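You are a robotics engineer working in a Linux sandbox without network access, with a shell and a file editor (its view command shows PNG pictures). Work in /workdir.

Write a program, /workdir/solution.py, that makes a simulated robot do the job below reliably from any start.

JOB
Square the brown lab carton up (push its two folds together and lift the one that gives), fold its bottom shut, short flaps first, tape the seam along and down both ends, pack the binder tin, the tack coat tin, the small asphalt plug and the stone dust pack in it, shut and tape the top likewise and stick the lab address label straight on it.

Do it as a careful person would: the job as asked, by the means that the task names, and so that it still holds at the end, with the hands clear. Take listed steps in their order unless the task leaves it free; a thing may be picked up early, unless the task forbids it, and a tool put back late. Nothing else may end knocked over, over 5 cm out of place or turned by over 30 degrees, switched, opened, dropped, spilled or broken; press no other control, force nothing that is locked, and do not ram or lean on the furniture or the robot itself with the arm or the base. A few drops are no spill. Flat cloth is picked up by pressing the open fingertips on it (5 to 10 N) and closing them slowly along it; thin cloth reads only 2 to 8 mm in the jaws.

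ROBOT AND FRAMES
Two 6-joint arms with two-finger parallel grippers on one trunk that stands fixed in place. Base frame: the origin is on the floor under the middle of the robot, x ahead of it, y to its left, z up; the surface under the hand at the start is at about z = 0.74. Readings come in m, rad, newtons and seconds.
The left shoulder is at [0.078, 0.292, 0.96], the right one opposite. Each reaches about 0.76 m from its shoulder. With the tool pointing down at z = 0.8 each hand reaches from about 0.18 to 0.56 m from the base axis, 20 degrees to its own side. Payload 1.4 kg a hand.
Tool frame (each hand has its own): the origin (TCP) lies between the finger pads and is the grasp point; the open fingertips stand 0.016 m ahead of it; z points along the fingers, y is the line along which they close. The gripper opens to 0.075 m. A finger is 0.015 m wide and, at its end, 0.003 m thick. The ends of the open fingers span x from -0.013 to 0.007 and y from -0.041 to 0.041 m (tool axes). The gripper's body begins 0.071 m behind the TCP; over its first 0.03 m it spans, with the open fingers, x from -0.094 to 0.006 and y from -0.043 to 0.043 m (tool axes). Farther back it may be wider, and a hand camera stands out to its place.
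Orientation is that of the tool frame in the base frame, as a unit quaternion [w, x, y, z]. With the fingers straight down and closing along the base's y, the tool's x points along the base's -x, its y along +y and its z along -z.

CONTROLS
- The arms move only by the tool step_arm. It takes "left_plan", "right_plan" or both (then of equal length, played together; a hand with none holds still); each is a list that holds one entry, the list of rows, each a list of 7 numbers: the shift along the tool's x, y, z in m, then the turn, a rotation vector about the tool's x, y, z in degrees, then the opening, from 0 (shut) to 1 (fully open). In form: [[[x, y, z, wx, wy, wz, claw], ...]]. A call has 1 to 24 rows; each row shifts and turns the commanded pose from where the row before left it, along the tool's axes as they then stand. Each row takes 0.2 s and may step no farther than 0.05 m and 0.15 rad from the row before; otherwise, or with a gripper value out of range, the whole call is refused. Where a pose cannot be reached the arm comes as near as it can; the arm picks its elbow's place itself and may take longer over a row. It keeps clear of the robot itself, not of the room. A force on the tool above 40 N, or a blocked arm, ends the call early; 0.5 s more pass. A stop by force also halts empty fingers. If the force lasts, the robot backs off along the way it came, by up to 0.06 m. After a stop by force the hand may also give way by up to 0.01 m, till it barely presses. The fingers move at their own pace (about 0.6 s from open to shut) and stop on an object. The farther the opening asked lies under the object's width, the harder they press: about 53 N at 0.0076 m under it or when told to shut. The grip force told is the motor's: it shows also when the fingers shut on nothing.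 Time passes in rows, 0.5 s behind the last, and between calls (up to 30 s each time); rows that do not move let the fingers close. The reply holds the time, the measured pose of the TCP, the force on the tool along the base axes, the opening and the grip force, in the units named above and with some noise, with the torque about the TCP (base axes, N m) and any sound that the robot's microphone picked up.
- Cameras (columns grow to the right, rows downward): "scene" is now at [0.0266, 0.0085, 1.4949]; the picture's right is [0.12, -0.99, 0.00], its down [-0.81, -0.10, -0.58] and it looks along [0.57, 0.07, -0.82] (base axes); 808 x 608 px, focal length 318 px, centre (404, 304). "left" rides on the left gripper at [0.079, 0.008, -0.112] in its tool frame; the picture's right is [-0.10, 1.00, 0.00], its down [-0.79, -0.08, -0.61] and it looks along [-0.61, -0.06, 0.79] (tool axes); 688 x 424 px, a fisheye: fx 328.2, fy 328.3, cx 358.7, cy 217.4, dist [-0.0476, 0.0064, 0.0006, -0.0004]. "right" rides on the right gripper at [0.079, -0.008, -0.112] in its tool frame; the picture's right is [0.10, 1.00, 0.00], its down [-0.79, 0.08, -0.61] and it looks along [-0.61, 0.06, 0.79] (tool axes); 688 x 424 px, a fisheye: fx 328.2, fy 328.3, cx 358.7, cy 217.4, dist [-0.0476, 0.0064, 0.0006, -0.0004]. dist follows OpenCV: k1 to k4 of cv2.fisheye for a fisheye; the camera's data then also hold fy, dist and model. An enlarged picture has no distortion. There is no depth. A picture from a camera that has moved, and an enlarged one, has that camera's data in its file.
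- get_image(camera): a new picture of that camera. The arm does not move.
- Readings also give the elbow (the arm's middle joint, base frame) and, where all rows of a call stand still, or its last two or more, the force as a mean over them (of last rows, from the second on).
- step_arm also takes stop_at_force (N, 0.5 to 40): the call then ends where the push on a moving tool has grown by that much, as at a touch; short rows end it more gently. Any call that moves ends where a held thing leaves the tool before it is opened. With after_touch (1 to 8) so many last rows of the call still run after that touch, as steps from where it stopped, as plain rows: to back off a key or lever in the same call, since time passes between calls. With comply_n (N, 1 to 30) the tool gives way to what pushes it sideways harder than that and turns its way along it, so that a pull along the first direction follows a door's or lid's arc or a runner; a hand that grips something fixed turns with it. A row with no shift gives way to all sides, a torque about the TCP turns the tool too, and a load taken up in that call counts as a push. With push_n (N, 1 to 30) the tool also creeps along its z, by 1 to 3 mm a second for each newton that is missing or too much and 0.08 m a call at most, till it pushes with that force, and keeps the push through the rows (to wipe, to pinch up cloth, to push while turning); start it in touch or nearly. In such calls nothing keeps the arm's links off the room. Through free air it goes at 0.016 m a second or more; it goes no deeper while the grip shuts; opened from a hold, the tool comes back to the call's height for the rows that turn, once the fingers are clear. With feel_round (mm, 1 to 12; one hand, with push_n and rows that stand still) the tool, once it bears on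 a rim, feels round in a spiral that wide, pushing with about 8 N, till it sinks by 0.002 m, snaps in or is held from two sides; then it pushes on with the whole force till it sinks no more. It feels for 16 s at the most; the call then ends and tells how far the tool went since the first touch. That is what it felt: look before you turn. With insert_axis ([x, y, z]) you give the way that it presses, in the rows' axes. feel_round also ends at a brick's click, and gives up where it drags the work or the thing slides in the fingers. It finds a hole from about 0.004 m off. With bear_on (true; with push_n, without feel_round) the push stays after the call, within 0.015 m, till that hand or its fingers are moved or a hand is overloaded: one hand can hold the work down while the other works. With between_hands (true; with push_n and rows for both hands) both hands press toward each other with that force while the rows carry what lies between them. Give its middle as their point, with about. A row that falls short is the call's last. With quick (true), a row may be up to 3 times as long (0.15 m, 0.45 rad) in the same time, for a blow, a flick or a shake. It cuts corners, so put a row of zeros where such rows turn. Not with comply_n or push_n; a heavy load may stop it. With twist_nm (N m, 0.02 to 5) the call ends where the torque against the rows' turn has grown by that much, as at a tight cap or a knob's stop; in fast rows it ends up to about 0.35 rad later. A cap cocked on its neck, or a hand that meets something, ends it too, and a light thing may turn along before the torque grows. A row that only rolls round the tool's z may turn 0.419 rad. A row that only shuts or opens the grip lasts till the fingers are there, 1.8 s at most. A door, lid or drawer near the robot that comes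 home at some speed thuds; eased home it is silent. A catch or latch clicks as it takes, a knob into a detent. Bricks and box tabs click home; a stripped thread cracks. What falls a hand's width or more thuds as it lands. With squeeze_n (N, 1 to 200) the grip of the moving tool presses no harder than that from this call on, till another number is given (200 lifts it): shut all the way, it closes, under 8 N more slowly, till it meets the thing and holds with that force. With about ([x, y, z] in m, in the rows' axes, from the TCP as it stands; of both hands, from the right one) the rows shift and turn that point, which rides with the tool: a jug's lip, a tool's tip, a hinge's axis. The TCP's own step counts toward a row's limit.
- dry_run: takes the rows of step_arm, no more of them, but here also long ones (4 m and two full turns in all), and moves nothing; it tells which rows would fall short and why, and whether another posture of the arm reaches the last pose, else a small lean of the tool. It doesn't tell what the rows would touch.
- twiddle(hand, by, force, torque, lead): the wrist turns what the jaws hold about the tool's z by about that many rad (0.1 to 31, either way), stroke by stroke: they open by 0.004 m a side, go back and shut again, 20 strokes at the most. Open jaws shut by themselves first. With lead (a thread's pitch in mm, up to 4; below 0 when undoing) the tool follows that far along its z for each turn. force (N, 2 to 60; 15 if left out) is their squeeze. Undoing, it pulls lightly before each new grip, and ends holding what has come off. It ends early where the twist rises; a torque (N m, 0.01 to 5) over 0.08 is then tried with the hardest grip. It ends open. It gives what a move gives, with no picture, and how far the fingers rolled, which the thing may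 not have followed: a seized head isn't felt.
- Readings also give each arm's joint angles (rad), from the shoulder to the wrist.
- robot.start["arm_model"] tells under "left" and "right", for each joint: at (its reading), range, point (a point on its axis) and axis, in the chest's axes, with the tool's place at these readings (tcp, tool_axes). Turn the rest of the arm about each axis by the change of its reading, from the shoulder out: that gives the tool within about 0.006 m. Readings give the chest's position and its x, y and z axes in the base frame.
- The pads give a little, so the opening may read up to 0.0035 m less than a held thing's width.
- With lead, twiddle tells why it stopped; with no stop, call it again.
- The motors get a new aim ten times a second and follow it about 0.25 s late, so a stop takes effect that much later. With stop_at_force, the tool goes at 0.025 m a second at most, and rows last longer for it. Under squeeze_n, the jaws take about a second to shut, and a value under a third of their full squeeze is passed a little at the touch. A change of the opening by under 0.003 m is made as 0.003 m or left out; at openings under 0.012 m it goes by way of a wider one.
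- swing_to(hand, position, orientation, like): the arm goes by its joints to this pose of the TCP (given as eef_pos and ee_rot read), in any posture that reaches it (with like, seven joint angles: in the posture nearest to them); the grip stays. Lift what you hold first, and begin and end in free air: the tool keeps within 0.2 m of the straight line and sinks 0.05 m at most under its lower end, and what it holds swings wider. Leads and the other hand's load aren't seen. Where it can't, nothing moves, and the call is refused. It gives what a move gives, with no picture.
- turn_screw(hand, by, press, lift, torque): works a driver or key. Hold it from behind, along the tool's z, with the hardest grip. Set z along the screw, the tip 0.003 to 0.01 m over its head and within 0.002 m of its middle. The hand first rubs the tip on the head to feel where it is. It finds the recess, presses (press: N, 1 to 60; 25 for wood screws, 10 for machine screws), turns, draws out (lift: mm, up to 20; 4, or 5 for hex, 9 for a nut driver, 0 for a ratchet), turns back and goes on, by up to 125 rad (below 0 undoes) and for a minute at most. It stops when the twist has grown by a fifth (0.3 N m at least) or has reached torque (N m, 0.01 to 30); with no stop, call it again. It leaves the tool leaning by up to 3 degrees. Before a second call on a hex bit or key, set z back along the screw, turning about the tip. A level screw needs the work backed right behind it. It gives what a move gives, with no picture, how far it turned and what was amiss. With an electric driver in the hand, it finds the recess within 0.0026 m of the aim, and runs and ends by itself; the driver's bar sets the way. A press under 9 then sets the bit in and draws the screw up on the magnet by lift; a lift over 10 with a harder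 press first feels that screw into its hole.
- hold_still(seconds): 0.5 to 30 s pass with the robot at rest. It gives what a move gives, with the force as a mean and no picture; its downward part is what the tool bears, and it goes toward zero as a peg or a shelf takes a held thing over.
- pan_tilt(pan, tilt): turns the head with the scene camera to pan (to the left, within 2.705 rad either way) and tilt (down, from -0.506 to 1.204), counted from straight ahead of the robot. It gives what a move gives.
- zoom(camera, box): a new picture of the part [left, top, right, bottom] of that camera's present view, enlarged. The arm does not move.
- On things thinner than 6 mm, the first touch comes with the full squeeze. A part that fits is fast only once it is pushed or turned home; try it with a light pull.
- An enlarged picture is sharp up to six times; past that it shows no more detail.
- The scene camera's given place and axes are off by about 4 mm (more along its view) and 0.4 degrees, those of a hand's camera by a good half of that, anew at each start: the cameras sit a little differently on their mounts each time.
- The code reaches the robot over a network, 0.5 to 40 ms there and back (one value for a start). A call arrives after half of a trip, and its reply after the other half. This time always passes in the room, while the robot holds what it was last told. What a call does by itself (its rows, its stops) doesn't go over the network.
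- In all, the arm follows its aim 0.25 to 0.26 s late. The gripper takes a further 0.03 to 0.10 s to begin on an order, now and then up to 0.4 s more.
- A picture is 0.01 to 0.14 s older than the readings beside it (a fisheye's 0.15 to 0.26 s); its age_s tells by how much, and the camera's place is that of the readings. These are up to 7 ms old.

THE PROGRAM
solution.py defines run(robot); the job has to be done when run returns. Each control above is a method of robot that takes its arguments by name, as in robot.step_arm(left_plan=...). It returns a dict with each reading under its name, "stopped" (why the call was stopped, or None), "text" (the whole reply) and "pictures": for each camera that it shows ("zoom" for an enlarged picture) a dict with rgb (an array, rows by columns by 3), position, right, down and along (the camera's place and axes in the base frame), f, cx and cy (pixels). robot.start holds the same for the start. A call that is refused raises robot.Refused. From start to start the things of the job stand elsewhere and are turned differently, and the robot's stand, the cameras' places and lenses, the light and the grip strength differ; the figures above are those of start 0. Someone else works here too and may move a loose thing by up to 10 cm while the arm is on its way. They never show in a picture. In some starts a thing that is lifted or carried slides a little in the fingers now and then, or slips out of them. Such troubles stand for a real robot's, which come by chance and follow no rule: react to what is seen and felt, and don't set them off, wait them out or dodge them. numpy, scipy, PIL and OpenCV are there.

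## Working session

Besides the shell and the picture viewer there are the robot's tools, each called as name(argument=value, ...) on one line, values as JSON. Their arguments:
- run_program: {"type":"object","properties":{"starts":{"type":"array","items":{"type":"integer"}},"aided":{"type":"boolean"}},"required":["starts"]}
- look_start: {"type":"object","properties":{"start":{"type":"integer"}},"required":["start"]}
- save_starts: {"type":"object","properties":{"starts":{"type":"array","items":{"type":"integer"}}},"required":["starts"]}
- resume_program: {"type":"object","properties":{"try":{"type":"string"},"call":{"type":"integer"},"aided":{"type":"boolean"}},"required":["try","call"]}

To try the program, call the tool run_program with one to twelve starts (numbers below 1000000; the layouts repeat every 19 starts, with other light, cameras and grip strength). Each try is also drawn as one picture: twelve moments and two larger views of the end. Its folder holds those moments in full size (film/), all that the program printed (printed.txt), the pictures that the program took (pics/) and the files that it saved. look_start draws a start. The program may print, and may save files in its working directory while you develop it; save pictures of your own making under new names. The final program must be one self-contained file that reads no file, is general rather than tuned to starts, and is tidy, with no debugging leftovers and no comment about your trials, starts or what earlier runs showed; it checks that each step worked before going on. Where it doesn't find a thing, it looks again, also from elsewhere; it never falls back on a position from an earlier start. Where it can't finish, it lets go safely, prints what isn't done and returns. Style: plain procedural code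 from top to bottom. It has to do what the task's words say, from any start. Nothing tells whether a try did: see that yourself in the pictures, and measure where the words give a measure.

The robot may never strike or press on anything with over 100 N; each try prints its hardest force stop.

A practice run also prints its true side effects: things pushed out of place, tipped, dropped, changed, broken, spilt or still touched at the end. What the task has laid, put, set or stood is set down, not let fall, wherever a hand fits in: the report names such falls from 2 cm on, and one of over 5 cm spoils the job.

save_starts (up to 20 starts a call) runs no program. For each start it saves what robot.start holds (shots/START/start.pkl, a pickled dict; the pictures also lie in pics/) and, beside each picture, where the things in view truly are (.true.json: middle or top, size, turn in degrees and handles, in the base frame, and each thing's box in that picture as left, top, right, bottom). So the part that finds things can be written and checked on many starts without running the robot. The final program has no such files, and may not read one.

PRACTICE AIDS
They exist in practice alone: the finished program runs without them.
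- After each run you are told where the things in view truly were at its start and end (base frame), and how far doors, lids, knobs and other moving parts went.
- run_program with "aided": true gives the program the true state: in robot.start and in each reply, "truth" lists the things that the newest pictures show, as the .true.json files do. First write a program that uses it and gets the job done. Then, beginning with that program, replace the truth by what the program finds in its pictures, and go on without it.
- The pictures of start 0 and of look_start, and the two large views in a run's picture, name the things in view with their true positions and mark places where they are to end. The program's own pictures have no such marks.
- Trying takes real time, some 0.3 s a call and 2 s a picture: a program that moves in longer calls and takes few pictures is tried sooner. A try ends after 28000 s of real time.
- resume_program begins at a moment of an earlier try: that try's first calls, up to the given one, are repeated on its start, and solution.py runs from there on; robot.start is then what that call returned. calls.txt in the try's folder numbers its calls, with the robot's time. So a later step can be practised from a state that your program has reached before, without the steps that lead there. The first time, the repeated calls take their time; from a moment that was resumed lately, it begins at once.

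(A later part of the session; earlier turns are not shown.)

```bash
cd /workdir; cat dev/lib.py
```

```text
import time, pickle, os, sys
import numpy as np
from kin import *
from PIL import Image
np.set_printoptions(precision=4,suppress=True,linewidth=220)
DOWN=np.diag([-1.0,1,-1])
X,Y,Z=np.eye(3)
ST={}
def pose(h):
    r=ST['r']; w,x,y,z=r[h+'_ee_rot']
    return np.array(r[h+'_eef_pos']),Rot.from_quat([x,y,z,w]).as_matrix()
def quat(R):
    x,y,z,w=Rot.from_matrix(R).as_quat(); return [w,x,y,z]
def rv(R): return Rot.from_matrix(R).as_rotvec()
def begin(robot):
    ST.update(robot=robot,r=robot.start,cmd={},claw={},t0=time.time(),n=0,truth={})
    for h in SIDE:
        ST['cmd'][h]=pose(h); w=robot.start[h+'_grip_width']
        ST['claw'][h]=0.0 if robot.start[h+'_grasp_force']>3 else min(1.0,w/0.075)
    note(robot.start); ST['V']={}
    if robot.start['time']>0.5:
        import glob
        key=np.hstack(stamp(robot.start)); best=(1e9,None)
        for f in sorted(glob.glob('/workdir/runs/*/cmdlog.pkl'))[::-1][:60]:
            try: L=pickle.load(open(f,'rb'))
            except Exception: continue
            for k in L:
                d=np.abs((np.hstack(k)-key)*[0.002,1,1,1,1,1,1]).max()
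                if d<best[0]-1e-9: best=(d,L[k],f)
        if best[0]>0.008: print('no command log for this moment',key,best[0])
        else: ST['cmd'],ST['claw'],T,ST['V']=pickle.loads(best[1]); ST['truth']={**T,**ST['truth']}
def stamp(r): return (r['time'],tuple(r['left_eef_pos']),tuple(r['right_eef_pos']))
LOG={}
def log_state():
    LOG[stamp(ST['r'])]=pickle.dumps((ST['cmd'],ST['claw'],ST['truth'],ST['V']))
    if len(LOG)%10==0: save_log()
def save_log():
    if LOG: pickle.dump(LOG,open('cmdlog.pkl','wb'))
import atexit; atexit.register(save_log)
def note(r):
    for t in r.get('truth',[]) or []: ST['truth'][t['name']]=t
def call(name,**kw):
    r=getattr(ST['robot'],name)(**kw); ST['n']+=1; note(r)
    if 'left_eef_pos' in r: ST['r']=r
    ST.setdefault('heard',[]).extend(l.split(':',1)[1].strip() for l in r['text'].split('\n') if l.startswith('heard'))
    log_state()
    return r
def tool(az=0,pitch=0,roll=0,yaw=0):
    """tool down, pitched forward by pitch, heading az, rolled about own z"""
    return rot(Z,az)@rot(Y,-pitch)@DOWN@rot(X,-yaw)@rot(Z,roll)
def play(paths,**kw):
    """paths: hand -> list of (p,R,claw) one per row"""
    n=len(next(iter(paths.values()))); r=None
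    for i in range(0,n,24):
        args={}
        for h,path in paths.items():
            p,R=ST['cmd'][h]; rows=[]
            for p1,R1,c in path[i:i+24]:
                rows.append([*map(float,R.T@(p1-p)),*map(float,np.degrees(rv(R.T@R1))),float(c)]); p,R=p1,R1
            args[h+'_plan']=[rows]; ST['cmd'][h]=(p,R); ST['claw'][h]=c
        r=call('step_arm',**args,**kw)
        if 'out of reach' in r['text']:
            raise RuntimeError([l for l in r['text'].split('\n') if 'out of reach' in l])
        if r['stopped']:
            for h in paths: ST['cmd'][h]=pose(h)
            log_state(); break
    return r
def between(a,b,s):
    return a[0]+(b[0]-a[0])*s, a[1]@Rot.from_rotvec(rv(a[1].T@b[1])*s).as_matrix()
def nrows(a,b,step,turn): return max(1,int(np.ceil(max(np.linalg.norm(b[0]-a[0])/step,np.linalg.norm(rv(a[1].T@b[1]))/turn)-1e-6)))
def move2(goals,step=0.03,turn=0.12,claw=None,**kw):
    """goals: hand -> list of (p,R) waypoints, equal length"""
    paths={h:[] for h in goals}; cur={h:ST['cmd'][h] for h in goals}
    for k in range(len(next(iter(goals.values())))):
        nxt={h:(np.array(g[k][0],float) if g[k][0] is not None else cur[h][0], g[k][1] if g[k][1] is not None else cur[h][1]) for h,g in goals.items()}
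        n=max(nrows(cur[h],nxt[h],step,turn) for h in goals)
        for h in goals:
            c=ST['claw'][h] if claw is None else (claw.get(h,ST['claw'][h]) if isinstance(claw,dict) else claw)
            paths[h]+=[(*between(cur[h],nxt[h],(i+1)/n),c) for i in range(n)]
        cur=nxt
    return play(paths,**kw)
def move(h,p=None,R=None,**kw): return move2({h:[(p,R)]},**kw)
def shift(h,d,**kw): return move(h,ST['cmd'][h][0]+np.array(d,float),None,**kw)
def grip(h,c,n=1,**kw): return play({h:[(*ST['cmd'][h],c)]*n},**kw)
def jpath(h,a,b,step=0.04,turn=0.13):
    qa,qb=ik(h,*a),ik(h,*b)
    assert qb is not None, ('unreachable',h,b[0])
    if margin(h,*b)<0: print('  !! limit',h,b[0],qb)
    n=1
    while True:
        P=[a]+[fk(h,qa+(qb-qa)*(i+1)/n)[:2] for i in range(n)]
        if all(nrows(P[i],P[i+1],step,turn)==1 for i in range(n)): return P[1:]
        n+=1
def travel2(goals,claw=None,**kw):
    paths={}
    for h,ws in goals.items():
        cur=ST['cmd'][h]; P=[]
        for p,R in ws:
            b=(np.array(p,float),R); P+=jpath(h,cur,b,**kw); cur=b
        c=ST['claw'][h] if claw is None else (claw.get(h,ST['claw'][h]) if isinstance(claw,dict) else claw)
        paths[h]=[(p,R,c) for p,R in P]
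    n=max(map(len,paths.values()))
    return play({h:P+[P[-1]]*(n-len(P)) for h,P in paths.items()})
def travel(h,p,R,**kw): return travel2({h:[(p,R)]},**kw)
def show(tag,*hs):
    r=ST['r']; s=f"[{ST['n']}] {tag} t={r['time']} rt={time.time()-ST['t0']:.0f}"
    for h in hs:
        p,R=pose(h); pc,Rc=ST['cmd'][h]
        s+=f" | {h[0]} p={p} e={((p-pc)*1000).round(1)} er={np.degrees(rv(R@Rc.T)).round(1)} F={r[h+'_force']} w={r[h+'_grip_width']}"
    snd=[l for l in r['text'].split('\n') if 'sound' in l or 'heard' in l or 'short' in l]
    print(s,r['stopped'] or '',*snd,flush=True)
def snap(name,cam='scene',box=None):
    r=call('zoom',camera=cam,box=[float(b) for b in box]) if box is not None else call('get_image',camera=cam)
    pic=r['pictures']['zoom' if box is not None else cam]
    if name:
        Image.fromarray(pic['rgb']).save(name+'.png'); pickle.dump(dict(pic,state={k:v for k,v in ST['r'].items() if k not in('pictures','text')},truth=r.get('truth')),open(name+'.pkl','wb'))
    if box is None: ST['cam_'+cam]=pic
    return pic
def project(pic,P):
    d=np.asarray(P,float)-pic['position']; x,y,z=d@pic['right'],d@pic['down'],d@pic['along']
    if pic.get('model')=='fisheye':
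        r=np.hypot(x,y)+1e-12; th=np.arctan2(r,z); k=pic['dist']
        td=th*(1+k[0]*th**2+k[1]*th**4+k[2]*th**6+k[3]*th**8)
        return np.stack([pic['cx']+pic['f']*td*x/r,pic['cy']+pic.get('fy',pic['f'])*td*y/r],-1)
    return np.stack([pic['cx']+pic['f']*x/z,pic['cy']+pic['f']*y/z],-1)
def ray(pic,uv):
    uv=np.asarray(uv,float); x=(uv[...,0]-pic['cx'])/pic['f']; y=(uv[...,1]-pic['cy'])/pic.get('fy',pic['f']); z=np.ones_like(x)
    if pic.get('model')=='fisheye':
        td=np.hypot(x,y)+1e-12; th=td.copy(); k=pic['dist']
        for _ in range(8): th=td/(1+k[0]*th**2+k[1]*th**4+k[2]*th**6+k[3]*th**8)
        x,y,z=x/td*np.sin(th),y/td*np.sin(th),np.cos(th)
    d=x[...,None]*pic['right']+y[...,None]*pic['down']+z[...,None]*pic['along']
    return d/np.linalg.norm(d,axis=-1,keepdims=True)
def on_level(pic,uv,z):
    d=ray(pic,uv); return pic['position']+d*((z-pic['position'][2])/d[...,2])[...,None]
def snap_at(name,P,half):
    """zoomed scene picture round a point"""
    pic=ST.get('cam_scene') or ST['robot'].start['pictures'].get('scene') or snap(None)
    ST['cam_scene']=pic
    u,v=project(pic,P); w=half*pic['f']/((np.array(P)-pic['position'])@pic['along'])
    return snap(name,'scene',[max(0,u-w*1.33),max(0,v-w),min(808,u+w*1.33),min(608,v+w)])
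def angles():
    return ' '.join(f"{n[17:].replace(' ','_')}={t['now']:.0f}" for n,t in sorted(ST['truth'].items()) if 'now' in t)
def tipto(tip,R): return (np.array(tip,float)-0.016*R[:,2],R)
def short():
    T=ST['truth']; s=''
    for n in('right wall','left wall','back wall','left bottom flap','right bottom flap','front bottom flap','back bottom flap','left top flap','right top flap','front top flap','back top flap'):
        t=T.get('brown lab carton '+n)
        if t: s+=' %s=%.0f'%(''.join(w[0] for w in n.split()),t['now'])
    t=T.get('brown lab carton inside',{})
    return s+f" in={t.get('top')} {t.get('yaw')}"
KP=np.array([80,80,80,10,10,10.])
def jac(h,q):
    p,R,_=fk(h,q); J=np.zeros((6,6))
    for i in range(6):
        d=q.copy(); d[i]+=1e-5; p1,R1,_=fk(h,d); J[:3,i]=(p1-p)/1e-5; J[3:,i]=rv(R1@R.T)/1e-5
    return J
def loaded(h,p,R,F,at=None,M=None):
    """commanded pose that makes the hand at (p,R) push with force F at the point at"""
    q=ik(h,p,R); at=p+0.016*R[:,2] if at is None else at
    W=np.r_[F,np.cross(at-p,F)+(0 if M is None else M)]
    return fk(h,q+jac(h,q).T@W/KP)[:2]
def joints(tag,h):
    q=ik(h,*pose(h)); qc=ik(h,*ST['cmd'][h]); r=ST['r']
    tau=jac(h,q).T@np.r_[r[h+'_force'],r[h+'_wrist_torque']]
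    print('   ',tag,h,'dq',(q-qc).round(3),'tau',tau.round(2),'k',(tau/(q-qc)).round(0))
def _quad(a,b,c,d,n=5,m=4):
    s=np.linspace(0,1,n)[:,None,None]; t=np.linspace(0,1,m)[None,:,None]
    a,b,c,d=map(np.array,(a,b,c,d))
    return ((1-s)*((1-t)*a+t*b)+s*((1-t)*c+t*d)).reshape(-1,3)
def _box(x,y,z,n=0.015):
    g=[np.linspace(a,b,max(2,int(round(abs(b-a)/n))+1)) for a,b in(x,y,z)]
    return np.stack(np.meshgrid(*g),-1).reshape(-1,3)
def hand_points(w=0.0):
    P=[]
    for s in(1,-1):
        for t0,t1 in((0,0),(0.003,0.026)):
            P.append(_quad([-0.008,s*(w/2+t0),0.016],[0.007,s*(w/2+t0),0.016],[-0.06,s*(w/2+t1),-0.042],[0.016,s*(w/2+t1),-0.042],8,5))
        P.append(_box((-0.092,0.018),(s*w/2,s*(w/2+0.028)),(-0.062,-0.046)))
    P.append(_box((-0.096,0.02),(-0.045,0.045),(-0.08,-0.056))); P.append(_box((-0.096,-0.08),(-0.058,0),(-0.06,-0.046)))
    P.append(_box((-0.08,-0.01),(-0.035,0.035),(-0.135,-0.08),0.02)); P.append(_box((-0.1,-0.08),(-0.035,0.035),(-0.105,-0.08),0.02))
    P.append(_box((0.07,0.1),(-0.02,0.02),(-0.135,-0.105))); P.append(_box((0,0.07),(-0.005,0.005),(-0.125,-0.115)))
    P.append(_box((-0.085,0.0),(-0.042,0.042),(-0.2,-0.135),0.03))
    return np.vstack(P)
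def box_dist(P,c,R,half):
    d=np.abs((P-c)@R)-half
    return np.linalg.norm(np.maximum(d,0),axis=-1)+np.minimum(d.max(-1),0)
def cyl_dist(P,c,r,top):
    d=np.stack([np.linalg.norm(P[...,:2]-np.array(c)[:2],axis=-1)-r,P[...,2]-top],-1)
    return np.linalg.norm(np.maximum(d,0),axis=-1)+np.minimum(d.max(-1),0)
def gaps(p,R,w=0.0,T=None):
    T=T or ST['truth']; P=p+hand_points(w)@R.T; o={}
    t=T.get('label feeder')
    if t: o['feeder']=box_dist(P,np.array(t['centre']),rot(Z,t['yaw']),np.array(t['size'])/2).min()
    t=T.get('lab address label')
    if t: o['label']=box_dist(P,np.array(t['centre']),rot(Z,t['yaw']),np.array([0.038,0.057,0.001])).min()
    t=T.get('red tape gun')
    if t:
        G=rot(Z,t['yaw']); c=np.array(t['centre'])
        o['gun']=min(cyl_dist(P,c+G@[0.036,0.009,0],0.054,0.798).min(),cyl_dist(P,c+G@[0.142,-0.05,0],0.025,0.798).min(),box_dist(P,c+G@[-0.092,-0.018,0],G,np.array([0.062,0.011,0.018])).min())
    for n in('binder tin','tack coat tin','small asphalt plug','stone dust pack'):
        if n in T: o['items']=min(o.get('items',1),cyl_dist(P,T[n]['centre'],0.045 if 'pack' in n else 0.028,0.778).min())
    return {k:round(float(v),3) for k,v in o.items()}
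def carton_frame():
    t=ST['truth']['brown lab carton inside']; yaw=t['yaw']; a=np.radians(yaw); u=np.array([np.cos(a),np.sin(a),0]); v=np.cross(Z,u)
    return np.array([*t['top'][:2],0.74])+0.0445*v,u,v,yaw
def wrist_force(h,at=None):
    """force that the hand exerts at the point at (fingertip), from the wrist's deflection; only the part across the arm"""
    p,R=pose(h); q=ik(h,p,R); qc=ik(h,*ST['cmd'][h]); J=jac(h,q); at=p+0.016*R[:,2] if at is None else at
    Jp=J[:3]+np.cross(J[3:].T,at-p).T
    tau=KP*(qc-q); W=np.array([.04,.04,.04,1,1,1])[:,None]
    return np.linalg.lstsq(W*Jp.T,W[:,0]*tau,rcond=None)[0],tau
def body_gap(h,p,R,w=0):
    q=ik(h,p,R)
    if q is None: return -1
    H=p+hand_points(w)@R.T; s,e,wr,c=fk(h,q)[2]; d=unit(e-s); t=np.clip((H-s)@d,0,0.264)
    return min(np.maximum(H[:,0]-0.145,H[:,2]-0.86).min()-0.015,np.linalg.norm(H-s-t[:,None]*d,axis=1).min()-0.045,
               cyl_dist(H,(0.06,0.3*SIDE[h]),0.06,0.96).min(),np.hypot(H[:,0],H[:,1]).min()-0.05,min(np.hypot(*wr[:2]),np.hypot(*c[:2]))-0.095)
def apart(a,b,wa=0,wb=0):
    from scipy.spatial import cKDTree
    return round(float(cKDTree(a[0]+hand_points(wa)@a[1].T).query(b[0]+hand_points(wb)@b[1].T)[0].min()),3)
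def tip(h):
    p,R=pose(h); return p+0.016*R[:,2]
def cs(a): return np.cos(np.radians(a)),np.sin(np.radians(a))
def arm_points(h,p,R,w=0):
    """points and radii that cover hand, wrist and forearm"""
    H=p+hand_points(w)@R.T; q=ik(h,p,R)
    if q is None: return H,np.zeros(len(H))
    s,e,wr,c=fk(h,q)[2]; L=np.vstack([np.linspace(e,wr,8),np.linspace(wr,c,3)])
    return np.vstack([H,L]),np.r_[np.zeros(len(H)),np.full(len(L),0.04)]
def arms_apart(a,b,wa=0,wb=0):
    from scipy.spatial.distance import cdist
    A,ra=arm_points('left',*a,wa); B,rb=arm_points('right',*b,wb)
    return round(float((cdist(A,B)-ra[:,None]-rb).min()),3)
def dry(paths):
    args={}
    for h,P in paths.items():
        p,R=ST['cmd'][h]; rows=[]
        for p1,R1 in P:
            rows.append([*map(float,R.T@(p1-p)),*map(float,np.degrees(rv(R.T@R1))),0.0]); p,R=p1,R1
        args[h+'_plan']=[rows]
    return call('dry_run',**args)['text']
def touch(h,d,force=10,step=0.002):
    """move by d until contact; returns measured TCP at contact or None"""
    p,R=ST['cmd'][h]; d=np.array(d,float); n=int(np.ceil(np.linalg.norm(d)/step))
    r=play({h:[(p+d*(i+1)/n,R,ST['claw'][h]) for i in range(n)]},stop_at_force=force)
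    if r['stopped']: ST['last_stop']=r['stopped']; return pose(h)[0]
def settle(h,p,tol=0.001,n=5,axes=(1,1,1)):
    """nudge the command until the measured TCP is at p"""
    for k in range(n):
        e=(p-pose(h)[0])*axes
        if np.abs(e).max()<tol: return
        shift(h,e)
def finger(P,R,side,w=0.075):
    """pose that puts the inner edge of one fingertip at P; side: +1 the +y finger"""
    return (np.array(P,float)-0.016*R[:,2]-side*w/2*R[:,1],R)
def ftip(h,side,w=None):
    p,R=pose(h); w=ST['r'][h+'_grip_width'] if w is None else w
    return p+0.016*R[:,2]+side*w/2*R[:,1]
def gun_frame():
    t=ST['truth']['red tape gun']; return np.array(t['centre']),rot(Z,t['yaw']),t['yaw']
def park(claw=None):
    travel2({'left':[([0.3,0.4,1.0],tool(0))],'right':[([0.3,-0.4,1.0],tool(0))]},claw=claw)
def tr(n):
    t=ST['truth'].get(n,{}); return {k:t[k] for k in('centre','yaw','tilt') if k in t}
def box_pose():
    """centre of the four walls, u (along the seam), a (tube axis, bottom to top), from the truth"""
    T=ST['truth']; g=lambda n,k: np.array(T['brown lab carton '+n][k])
    l,r=g('left wall','centre'),g('right wall','centre')
    return (l+r)/2,unit(r-l),-unit(g('left wall','axis')+g('right wall','axis'))
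def side_tool(n,d,gam):
    """tool that meets a wall (inward normal n), leaning by gam along d; camera toward the wall"""
    z=cs(gam)[0]*n+cs(gam)[1]*d; x=cs(gam)[1]*n-cs(gam)[0]*d
    return np.column_stack([x,np.cross(z,x),z])
def edge(P,R):
    """pose that puts the camera-side edge of the fingertips at P"""
    return (np.array(P,float)-0.016*R[:,2]-0.007*R[:,0],R)
def etip(h):
    p,R=pose(h); return p+0.016*R[:,2]+0.007*R[:,0]
def fresh():
    for n in [n for n in ST['truth'] if 'carton' in n]: ST.setdefault('old',{})[n]=ST['truth'].pop(n)
    snap(None); miss=[n for n in ST['old'] if n not in ST['truth']]
    for n in miss: ST['truth'][n]=ST['old'][n]
    return [n[17:] for n in miss]

def squeeze_pose(h,c,u,phi,out=0.0,f=0,gam=42):
    n=u*SIDE[h]; R=side_tool(n,-cs(phi)[0]*Z+cs(phi)[1]*np.cross(Z,u),gam); P=c-n*(0.129+out)
    return loaded(h,*edge(P,R),f*n,at=P) if f else edge(P,R)
def carry(xy,yaw,phi=20):
    fresh(); c,u,a=box_pose(); u=unit(u*[1,1,0])
    if u[1]>0: u=-u
    y0=np.degrees(np.arctan2(u[1],u[0])); c1=np.array([*xy,c[2]]); U=lambda y:np.array([*cs(y),0])
    travel2({h:[squeeze_pose(h,c+0.05*Z,u,phi,0.06),squeeze_pose(h,c,u,phi,0.02)] for h in SIDE},claw=1)
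    W=[(c,y0,0,0),(c,y0,0,12),(c+0.02*Z,y0,0,12)]+[(c+(c1-c)*s+0.02*Z,y0+(yaw-y0)*s,0,12) for s in np.linspace(0,1,6)[1:]]+[(c1,yaw,0,12),(c1,yaw,0,0),(c1,yaw,0.03,0),(c1+0.04*Z,yaw,0.06,0)]
    move2({h:[squeeze_pose(h,p,U(y),phi,o,f) for p,y,o,f in W] for h in SIDE},step=0.008)
GRIP=np.array([-0.055,-0.018,0.003]); GT=np.diag([1.,-1,-1]); ROLLER=GT@(np.array([0.142,-0.0505,0])-GRIP); GCOM=GT@(np.array([0.01,0,0])-GRIP)
def gun_pose(P,u,lam,F=(0,0,0),h='right'):
    """command that puts the roller's middle at P, handle leading by lam, pushing with F"""
    v=np.cross(Z,u); x=-cs(lam)[0]*Z+cs(lam)[1]*u; R=np.column_stack([x,np.cross(v,x),v]); p=P-R@ROLLER
    W=4.9*Z; F=np.array(F,float)
    return loaded(h,p,R,F+W,at=p,M=np.cross(R@ROLLER,F)+np.cross(R@GCOM,W))
def roller(h='right'):
    p,R=pose(h); return p+R@ROLLER
def flat_frame():
    c,u,a=box_pose(); u=unit(u*[1,1,0]); u=u if u[1]<0 else -u
    return c,u,np.cross(Z,u),np.degrees(np.arctan2(u[1],u[0]))

def heard():
    h=ST.get('heard',[]); ST['heard']=[]; return ' '.join(h)
def look_pose(h,target,eye_hint,dist=0.25,best=1):
    """pose whose hand camera looks at target from about the direction eye_hint"""
    out=[]; along=np.array([-0.61,-0.06*SIDE[h],0.79]); cam=np.array([0.079,0.008*SIDE[h],-0.112])
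    for az in range(-90,91,15):
        for pitch in range(-15,106,15):
            for roll in range(-105,106,15):
                for yaw in(-45,-20,0,20,45):
                    R=tool(az,pitch,roll,yaw); d=R@unit(along+[0.1,0,-0.25]); s=d@unit(-np.array(eye_hint,float))
                    if s<0.95: continue
                    p=np.array(target)-dist*d-R@cam
                    if margin(h,p,R)>0.1 and body_gap(h,p,R,0.075)>0 and (p+hand_points(0.075)@R.T)[:,2].min()>0.78: out.append((s+0.1*min(0.4,margin(h,p,R)),p,R))
    return max(out,key=lambda o:o[0])[1:]
def zoom_at(name,h,P,half=70):
    pic=snap(None,h); a,b=project(pic,P); return snap(name,h,[max(0,a-half*1.4),max(0,b-half),min(688,a+half*1.4),min(424,b+half)])
MOCK=os.getcwd()=='/tmp/mock' or any('mock' in a for a in sys.argv[:1])
def quarter(c,u,P0,P1,yaw1,ztop,gam=45):
    """grip at P0, turn by 90 degrees about u, set down with the grip at P1"""
    y0=np.degrees(np.arctan2(u[1],u[0])); U=lambda y:np.array([*cs(y),0]); hp=lambda h,p,y,phi,o,f: squeeze_pose(h,p,U(y),phi,o,f,gam)
    travel2({h:[hp(h,P0+0.1*Z,y0,45,0.06,0),hp(h,P0+0.02*Z,y0,62,0.03,0)] for h in SIDE},claw=1)
    A=np.r_[P0[:2],ztop]; B=np.r_[P1[:2],ztop]
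    W=[(P0,y0,62,0.01,0),(P0,y0,62,0,0),(P0,y0,62,0,12),(A,y0,62,0,12)]
    move2({h:[hp(h,*w) for w in W] for h in SIDE},step=0.008); snap(None); print('lifted',box_pose(),wrist_force('left')[0],wrist_force('right')[0])
    W=[(A+(B-A)*s,y0+(yaw1-y0)*min(1,2*s),62-90*s,0,12) for s in np.linspace(0,1,19)[1:]]
    move2({h:[hp(h,*w) for w in W] for h in SIDE},step=0.015); snap(None); print('turned',box_pose()); show('','left','right')
    W=[(P1,yaw1,-28,0,12),(P1,yaw1,-28,0,6),(P1,yaw1,-28,0,0),(P1,yaw1,-20,0.03,0),(P1+0.08*Z,yaw1,0,0.06,0)]
    move2({h:[hp(h,*w) for w in W] for h in SIDE},step=0.008); print(fresh(),box_pose(),short(),heard())
```

```bash
cd /workdir; for f in e16 e17 e19 e20 e22 e25; do echo "#### $f"; cat dev/$f.py; done
```

```text
#### e16
from lib import *
def run(robot):
    begin(robot); park(claw={'left':0,'right':0.7})
    snap(None); g,G,gy=gun_frame(); R=tool(gy)
    P=g+G@[-0.078,-0.018,0]; P[2]=0.772
    travel('right',P+0.1*Z,R); move('right',P+0.01*Z,step=0.015); settle('right',P); snap('a','right')
    grip('right',0,n=4); show('grip','right')
    shift('right',0.05*Z,step=0.01); call('hold_still',seconds=1); show('lift','right'); print(ST['r']['right_wrist_torque'],ST['r']['right_grasp_force']); snap(None); print(tr('red tape gun')); snap('b','right'); snap_at('b2',P+[0.08,0,0.05],0.2)
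    shift('right',-0.17*Y,step=0.02); move('right',P-0.17*Y+0.005*Z,step=0.01); grip('right',0.7,n=3); shift('right',0.12*Z); snap(None); print(tr('red tape gun'))
    c,u,v,yaw=carton_frame(); R0=tool(yaw+90)
    a=c-0.04*u; b=c+0.21*u
    travel2({'left':[tipto(a+0.1*Z,R0)],'right':[tipto(b+0.1*Z,R0)]},claw=0)
    move2({'left':[tipto(a+0.035*Z,R0)],'right':[tipto(b+0.035*Z,R0)]},step=0.015)
    move2({'left':[tipto(a+0.003*Z,R0)],'right':[tipto(b+0.003*Z,R0)]},step=0.005); show('press','left','right')
    d=0.10*u-0.03*v
    move2({'left':[tipto(a+d*1.05+0.003*Z,R0)],'right':[tipto(b+d*1.05+0.003*Z,R0)]},step=0.012); show('drag','left','right')
    move2({'left':[tipto(a+d+0.08*Z,R0)],'right':[tipto(b+d+0.08*Z,R0)]})
    snap('c'); c1,u,v,yaw=carton_frame(); print(c1-c,d,yaw)
    F=np.array([u,v,Z]); c=c1
    RL=rot(v,-40)@tool(yaw+90,0); RR=rot(v,30)@tool(yaw+90,0)
    A=c-0.125*u; B=c+0.295*u
    pl=lambda P: finger(P,RL,-1,0.006); pr=lambda P: finger(P,RR,1,0.006)
    print(gaps(*pl(A-0.012*u)),gaps(*pr(B+0.012*u)))
    travel2({'left':[pl(A-0.015*u+0.12*Z),pl(A-0.015*u+0.04*Z)],'right':[pr(B+0.02*u+0.12*Z),pr(B+0.02*u+0.04*Z)]})
    move2({'left':[pl(A-0.015*u+0.02*Z)],'right':[pr(B+0.02*u+0.02*Z)]},step=0.01)
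    l0=touch('left',-0.04*Z); shift('left',0.008*Z)
    r0=touch('right',-0.04*Z)
    print('touch',F@(ftip('left',-1,0.006)-A),F@(ftip('right',1,0.006)-B))
    settle('right',r0+0.007*Z); settle('left',l0+0.001*Z)
    for k in range(7):
        move2({'left':[(ST['cmd']['left'][0]+0.004*u+0.7*(l0[2]+0.001-pose('left')[0][2])*Z,None)],'right':[(ST['cmd']['right'][0]-0.006*u+0.7*(r0[2]+0.007-pose('right')[0][2])*Z,None)]})
        gap=(ftip('right',1,0.006)-ftip('left',-1,0.006))@u
        print((F@wrist_force('left')[0]).round(1),(F@wrist_force('right')[0]).round(1),F@(pose('left')[0]-l0),F@(pose('right')[0]-r0),round(gap,4))
    TL=ftip('left',-1,0.006); TR=ftip('right',1,0.006); ST['V'].update(TL=TL,TR=TR,RL=RL,RR=RR,F=F)
    for f,z in((4,0),(8,0.0),(10,0.015),(10,0.035),(14,0.035),(17,0.035),(20,0.035),(23,0.035)):
        d=unit(TR+z*Z-TL)
        move2({'left':[loaded('left',*pl(TL),f*d-1*Z)],'right':[loaded('right',*pr(TR+z*Z),-f*d+0.5*Z)]},step=0.006); snap(None)
        T=ST['truth']
        print(f,z,(F@wrist_force('left')[0]).round(1),(F@wrist_force('right')[0]).round(1),F@(ftip('left',-1,0.006)-TL),F@(ftip('right',1,0.006)-TR),T['brown lab carton left wall']['now'],T['brown lab carton back wall']['centre'],ST['r']['stopped'] or '')
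        if T['brown lab carton left wall']['now']>8 or ST['r']['stopped']: break
#### e17
from lib import *
def run(robot):
    begin(robot); V=ST['V']; F=V['F']; u,v,_=F; TL,TR=V['TL'],V['TR']
    def go(a,f):
        k=np.clip((a-30)/50,0,1); s=0.06*k*u
        RL=rot(v,-20*k)@V['RL']; RR=V['RR']
        A=TL+s+0.001*Z; C=TR+s+0.17*((cs(a)[0]-1)*u+(cs(a)[1]-0.035)*Z); d=unit(C-A)
        move2({'left':[loaded('left',*finger(A,RL,-1,0.006),f*d-1*Z)],'right':[loaded('right',*finger(C,RR,1,0.006),-f*d)]},step=0.01); snap(None)
        T=ST['truth']
        print(a,(F@wrist_force('left')[0]).round(1),(F@wrist_force('right')[0]).round(1),ST['r']['left_force'],ST['r']['right_force'],F@(ftip('left',-1,0.006)-A),F@(ftip('right',1,0.006)-C),T['brown lab carton left wall']['now'],T['brown lab carton back wall']['centre'],ST['r']['stopped'] or '')
    for a in(20,30,45,60,75,90,100,110): go(a,11 if a<50 else 9)
    snap_at('a',TL+0.15*u+0.08*Z,0.25)
    a0=110
    for f in(6,4,2,0): go(110,f)
    for a in(100,90,80): go(a,0)
    move2({'left':[(ST['cmd']['left'][0]-0.03*u+0.01*Z,None)],'right':[(ST['cmd']['right'][0]+0.03*u+0.04*Z,None)]}); snap(None); print(short())
    call('hold_still',seconds=10); snap('b'); print(short())
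#### e19
from lib import *
def run(robot):
    begin(robot)
    ang=lambda: (snap(None),ST['r']['time'],ST['truth']['brown lab carton left wall']['now'])[1:]
    print(ang()); move2({'left':[(ST['cmd']['left'][0]+[-0.01,0.02,0.0],None)],'right':[(ST['cmd']['right'][0]+[0,-0.12,0.0],None)]},step=0.04); print(ang())
    travel2({'left':[([0.3,0.4,0.98],tool(0))],'right':[([0.3,-0.4,0.98],tool(0))]},claw=1); print(ang())
    for k in(4,15): call('hold_still',seconds=k); print(ang())
    print(fresh(),box_pose(),short()); snap('a')
    c,u,a=box_pose(); u=unit(u*[1,1,0]); v=np.cross(Z,u); gam=42
    N={'left':u,'right':-u}
    def hp(h,c,phi,out,f=0):
        R=side_tool(N[h],-cs(phi)[0]*Z+cs(phi)[1]*v,gam); P=c-N[h]*(0.129+out)
        return loaded(h,*edge(P,R),f*N[h],at=P) if f else edge(P,R)
    c=c+0.05*Z
    travel2({h:[hp(h,c+0.07*Z,50,0.05),hp(h,c+0.02*Z,62,0.03)] for h in N})
    move2({h:[hp(h,c,62,0.01)] for h in N},step=0.01)
    for f,o in((0,0),(4,0),(8,0),(12,0)):
        move2({h:[hp(h,c,62,o,f)] for h in N},step=0.005); print(f,etip('left')-c,etip('right')-c,wrist_force('left')[0],wrist_force('right')[0])
    print(fresh(),box_pose(),short()); snap_at('b',c,0.3)
    c1=np.array([0.41,c[1],0.74+0.21])
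    move2({h:[hp(h,c+0.03*Z,62,0,12)] for h in N},step=0.01); print(fresh(),box_pose(),short())
    move2({h:[hp(h,c1,62,0,12)] for h in N},step=0.015); print(fresh(),box_pose(),short())
    move2({h:[hp(h,c1-0.045*Z*k/18,62-5*k,0,12) for k in range(1,19)] for h in N},step=0.015); print(fresh(),box_pose(),short()); snap_at('c',c1,0.3)
    c2=c1.copy(); c2[2]=0.74+0.1355
    move2({h:[hp(h,c2,-28,0,12)] for h in N},step=0.006); print(fresh(),box_pose(),short()); show('down','left','right')
    move2({h:[hp(h,c2,-28,0,6),hp(h,c2,-28,0,0),hp(h,c2,-20,0.03,0)] for h in N},step=0.01); print(fresh(),box_pose(),short())
    travel2({h:[hp(h,c2+0.05*Z,0,0.06)] for h in N}); print(fresh(),box_pose(),short()); snap_at('d',c2,0.3)
#### e20
from lib import *
def run(robot):
    begin(robot); fresh()
    c,u,a=box_pose(); u=unit(u*[1,1,0]); v=np.cross(Z,u); N={'left':u,'right':-u}; T=ST['truth']
    H={h:np.array(T['brown lab carton %s bottom flap'%h]['pivot']) for h in N}; print(H)
    def hp(h,th,r=0.06,off=0.0):
        n=N[h]; e=cs(th)[0]*Z+cs(th)[1]*n; out=-cs(th)[0]*n+cs(th)[1]*Z
        gam=np.clip(40+th*0.15,25,80); R=side_tool(n,-Z,gam)@rot(Z,180)
        return tipto(H[h]+r*e+(0.008+off)*out,R)
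    def rep(tag):
        snap(None); g=lambda n: T['brown lab carton '+n]['now']
        print(tag,ST['r']['time'],g('left bottom flap'),g('right bottom flap'),g('left wall'),box_pose()[0],wrist_force('left')[0].round(1),wrist_force('right')[0].round(1),ST['r']['stopped'] or '')
    travel2({h:[hp(h,0,off=0.03)] for h in N},claw=0); rep('pre')
    def arc(a,b): move2({h:[hp(h,t) for t in np.linspace(a,b,int(abs(b-a)/10)+2)[1:]] for h in N},step=0.01)
    move2({h:[hp(h,0)] for h in N},step=0.01); rep(0)
    for a,b in((0,20),(20,45),(45,70),(70,95)): arc(a,b); rep(b)
    arc(95,10); rep('back')
    arc(10,130); rep(130); snap_at('a',c+0.05*Z,0.25)
    arc(130,45); rep('back'); call('hold_still',seconds=3); rep('back')
    arc(45,130); rep(130); call('hold_still',seconds=10); rep(130)
    arc(130,55); rep('back'); call('hold_still',seconds=3); rep('back')
    arc(55,130); rep(130); call('hold_still',seconds=30); rep(130)
    arc(130,65); rep('back'); call('hold_still',seconds=10); rep('back'); snap_at('b',c+0.05*Z,0.25)
#### e22
from lib import *
def run(robot):
    begin(robot); fresh()
    c,u,a=box_pose(); u=unit(u*[1,1,0]); v=np.cross(Z,u); N={'left':u,'right':-u}; T=ST['truth']
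    H={h:np.array(T['brown lab carton %s bottom flap'%h]['pivot']) for h in N}; print(H)
    def hp(h,th,off=0.0,f=0):
        r=np.interp(th,[90,150],[0.06,0.048])
        n=N[h]; e=cs(th)[0]*Z+cs(th)[1]*n; out=-cs(th)[0]*n+cs(th)[1]*Z
        gam=np.interp(th,[0,110,150],[40,60,78]); R=side_tool(n,-Z,gam)@rot(Z,180)
        P=H[h]+r*e+(0.003+off)*out
        return loaded(h,*edge(P,R),-f*out,at=P)
    def rep(tag):
        snap(None); g=lambda n: T['brown lab carton '+n]['now']
        print(tag,ST['r']['time'],g('left bottom flap'),g('right bottom flap'),g('left wall'),box_pose()[0],wrist_force('left')[0].round(1),wrist_force('right')[0].round(1),ST['r']['stopped'] or '')
    def arc(a,b,f=0): move2({h:[hp(h,t,f=f) for t in np.linspace(a,b,int(abs(b-a)/10)+2)[1:]] for h in N},step=0.01)
    arc(65,120,4); rep(120)
    for a,b in((120,130),(130,140),(140,150),(150,160)): arc(a,b,6); rep(b)
    snap_at('a',c+0.05*Z,0.25)
    call('hold_still',seconds=5); rep('5'); arc(160,70); rep('back')
    arc(70,160,6); call('hold_still',seconds=20); rep('25'); arc(160,70); rep('back')
#### e25
from lib import *
def run(robot):
    begin(robot); travel('right',[0.3,-0.4,1.0],tool(0)); print(fresh(),box_pose())
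    T=ST['truth']; h='left'
    def rep(tag):
        snap(None); g=lambda n: T['brown lab carton '+n]['now']; c,u,a=box_pose()
        print(tag,ST['r']['time'],'long',g('front bottom flap'),g('back bottom flap'),g('right wall'),c,round(np.degrees(np.arctan2(u[1],u[0])),1),wrist_force(h)[0].round(1),tip(h),ST['r']['stopped'] or '')
    for name,sg in(('near',1),('far',-1)):
        c,u,a=box_pose(); u=unit(u*[1,1,0]); v=np.cross(Z,u); yaw=np.degrees(np.arctan2(u[1],u[0]))
        n=sg*v; H=c+0.051*Z-0.087*n; R=rot(v,-50)@tool(yaw+90,-6 if sg>0 else 35)
        def hp(th,f=0,up=0):
            e=cs(th)[0]*Z+cs(th)[1]*n
            P=H+0.085*e+up*Z+0.015*u; b=min(8,90-th); F=f*(-cs(b)[0]*Z+cs(b)[1]*n)
            Q=np.array([-0.02,0.005,0.003]) if sg>0 else np.array([0.01,0.012,-0.012])
            return loaded(h,P-R@Q,R,F,at=P)
        def arc(a,b,f): move2({h:[hp(t,f) for t in np.linspace(a,b,int(abs(b-a)/10)+2)[1:]]},step=0.01)
        p,_=hp(0,up=0.03); RW=rot(v,-50)@tool(yaw+90,10 if sg>0 else 35)
        travel2({h:[(p-0.17*u,RW),(p-0.08*u,RW),(p,R)]},claw=0); rep(name)
        move(h,*hp(0,up=0.0),step=0.008); rep('touch'); snap_at(name+'0',c+0.05*Z,0.25)
        move(h,*hp(0,7),step=0.008); rep(0)
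        for a,b in((0,15),(15,30),(30,45),(45,60),(60,75),(75,90)):
            arc(a,b,9); rep(b)
            if b==60: snap_at(name+'1',c+0.05*Z,0.25)
        move(h,*hp(90,16)); call('hold_still',seconds=6); rep('held'); snap_at(name+'2',c+0.05*Z,0.25)
        move(h,*hp(90,0)); move2({h:[hp(t,0,0.01) for t in(80,70,60,50,40)]},step=0.015); shift(h,0.02*Z); move(h,ST['cmd'][h][0]-0.17*u,RW); rep('back')
    c,u,a=box_pose(); u=unit(u*[1,1,0]); v=np.cross(Z,u)
    R=side_tool(u,-Z,60)@rot(Z,180); P=c+0.055*Z-0.05*u
    travel2({h:[tipto(P+0.07*Z-0.1*u,R),tipto(P+0.06*Z,R)]},claw=1); rep('over')
    for z,f in((0.035,0),(0.03,10),(0.015,14),(0,16),(0,22)):
        move(h,*loaded(h,*tipto(P+z*Z,R),-f*Z),step=0.008); rep((z,f))
    snap_at('hold',c+0.05*Z,0.25)
```

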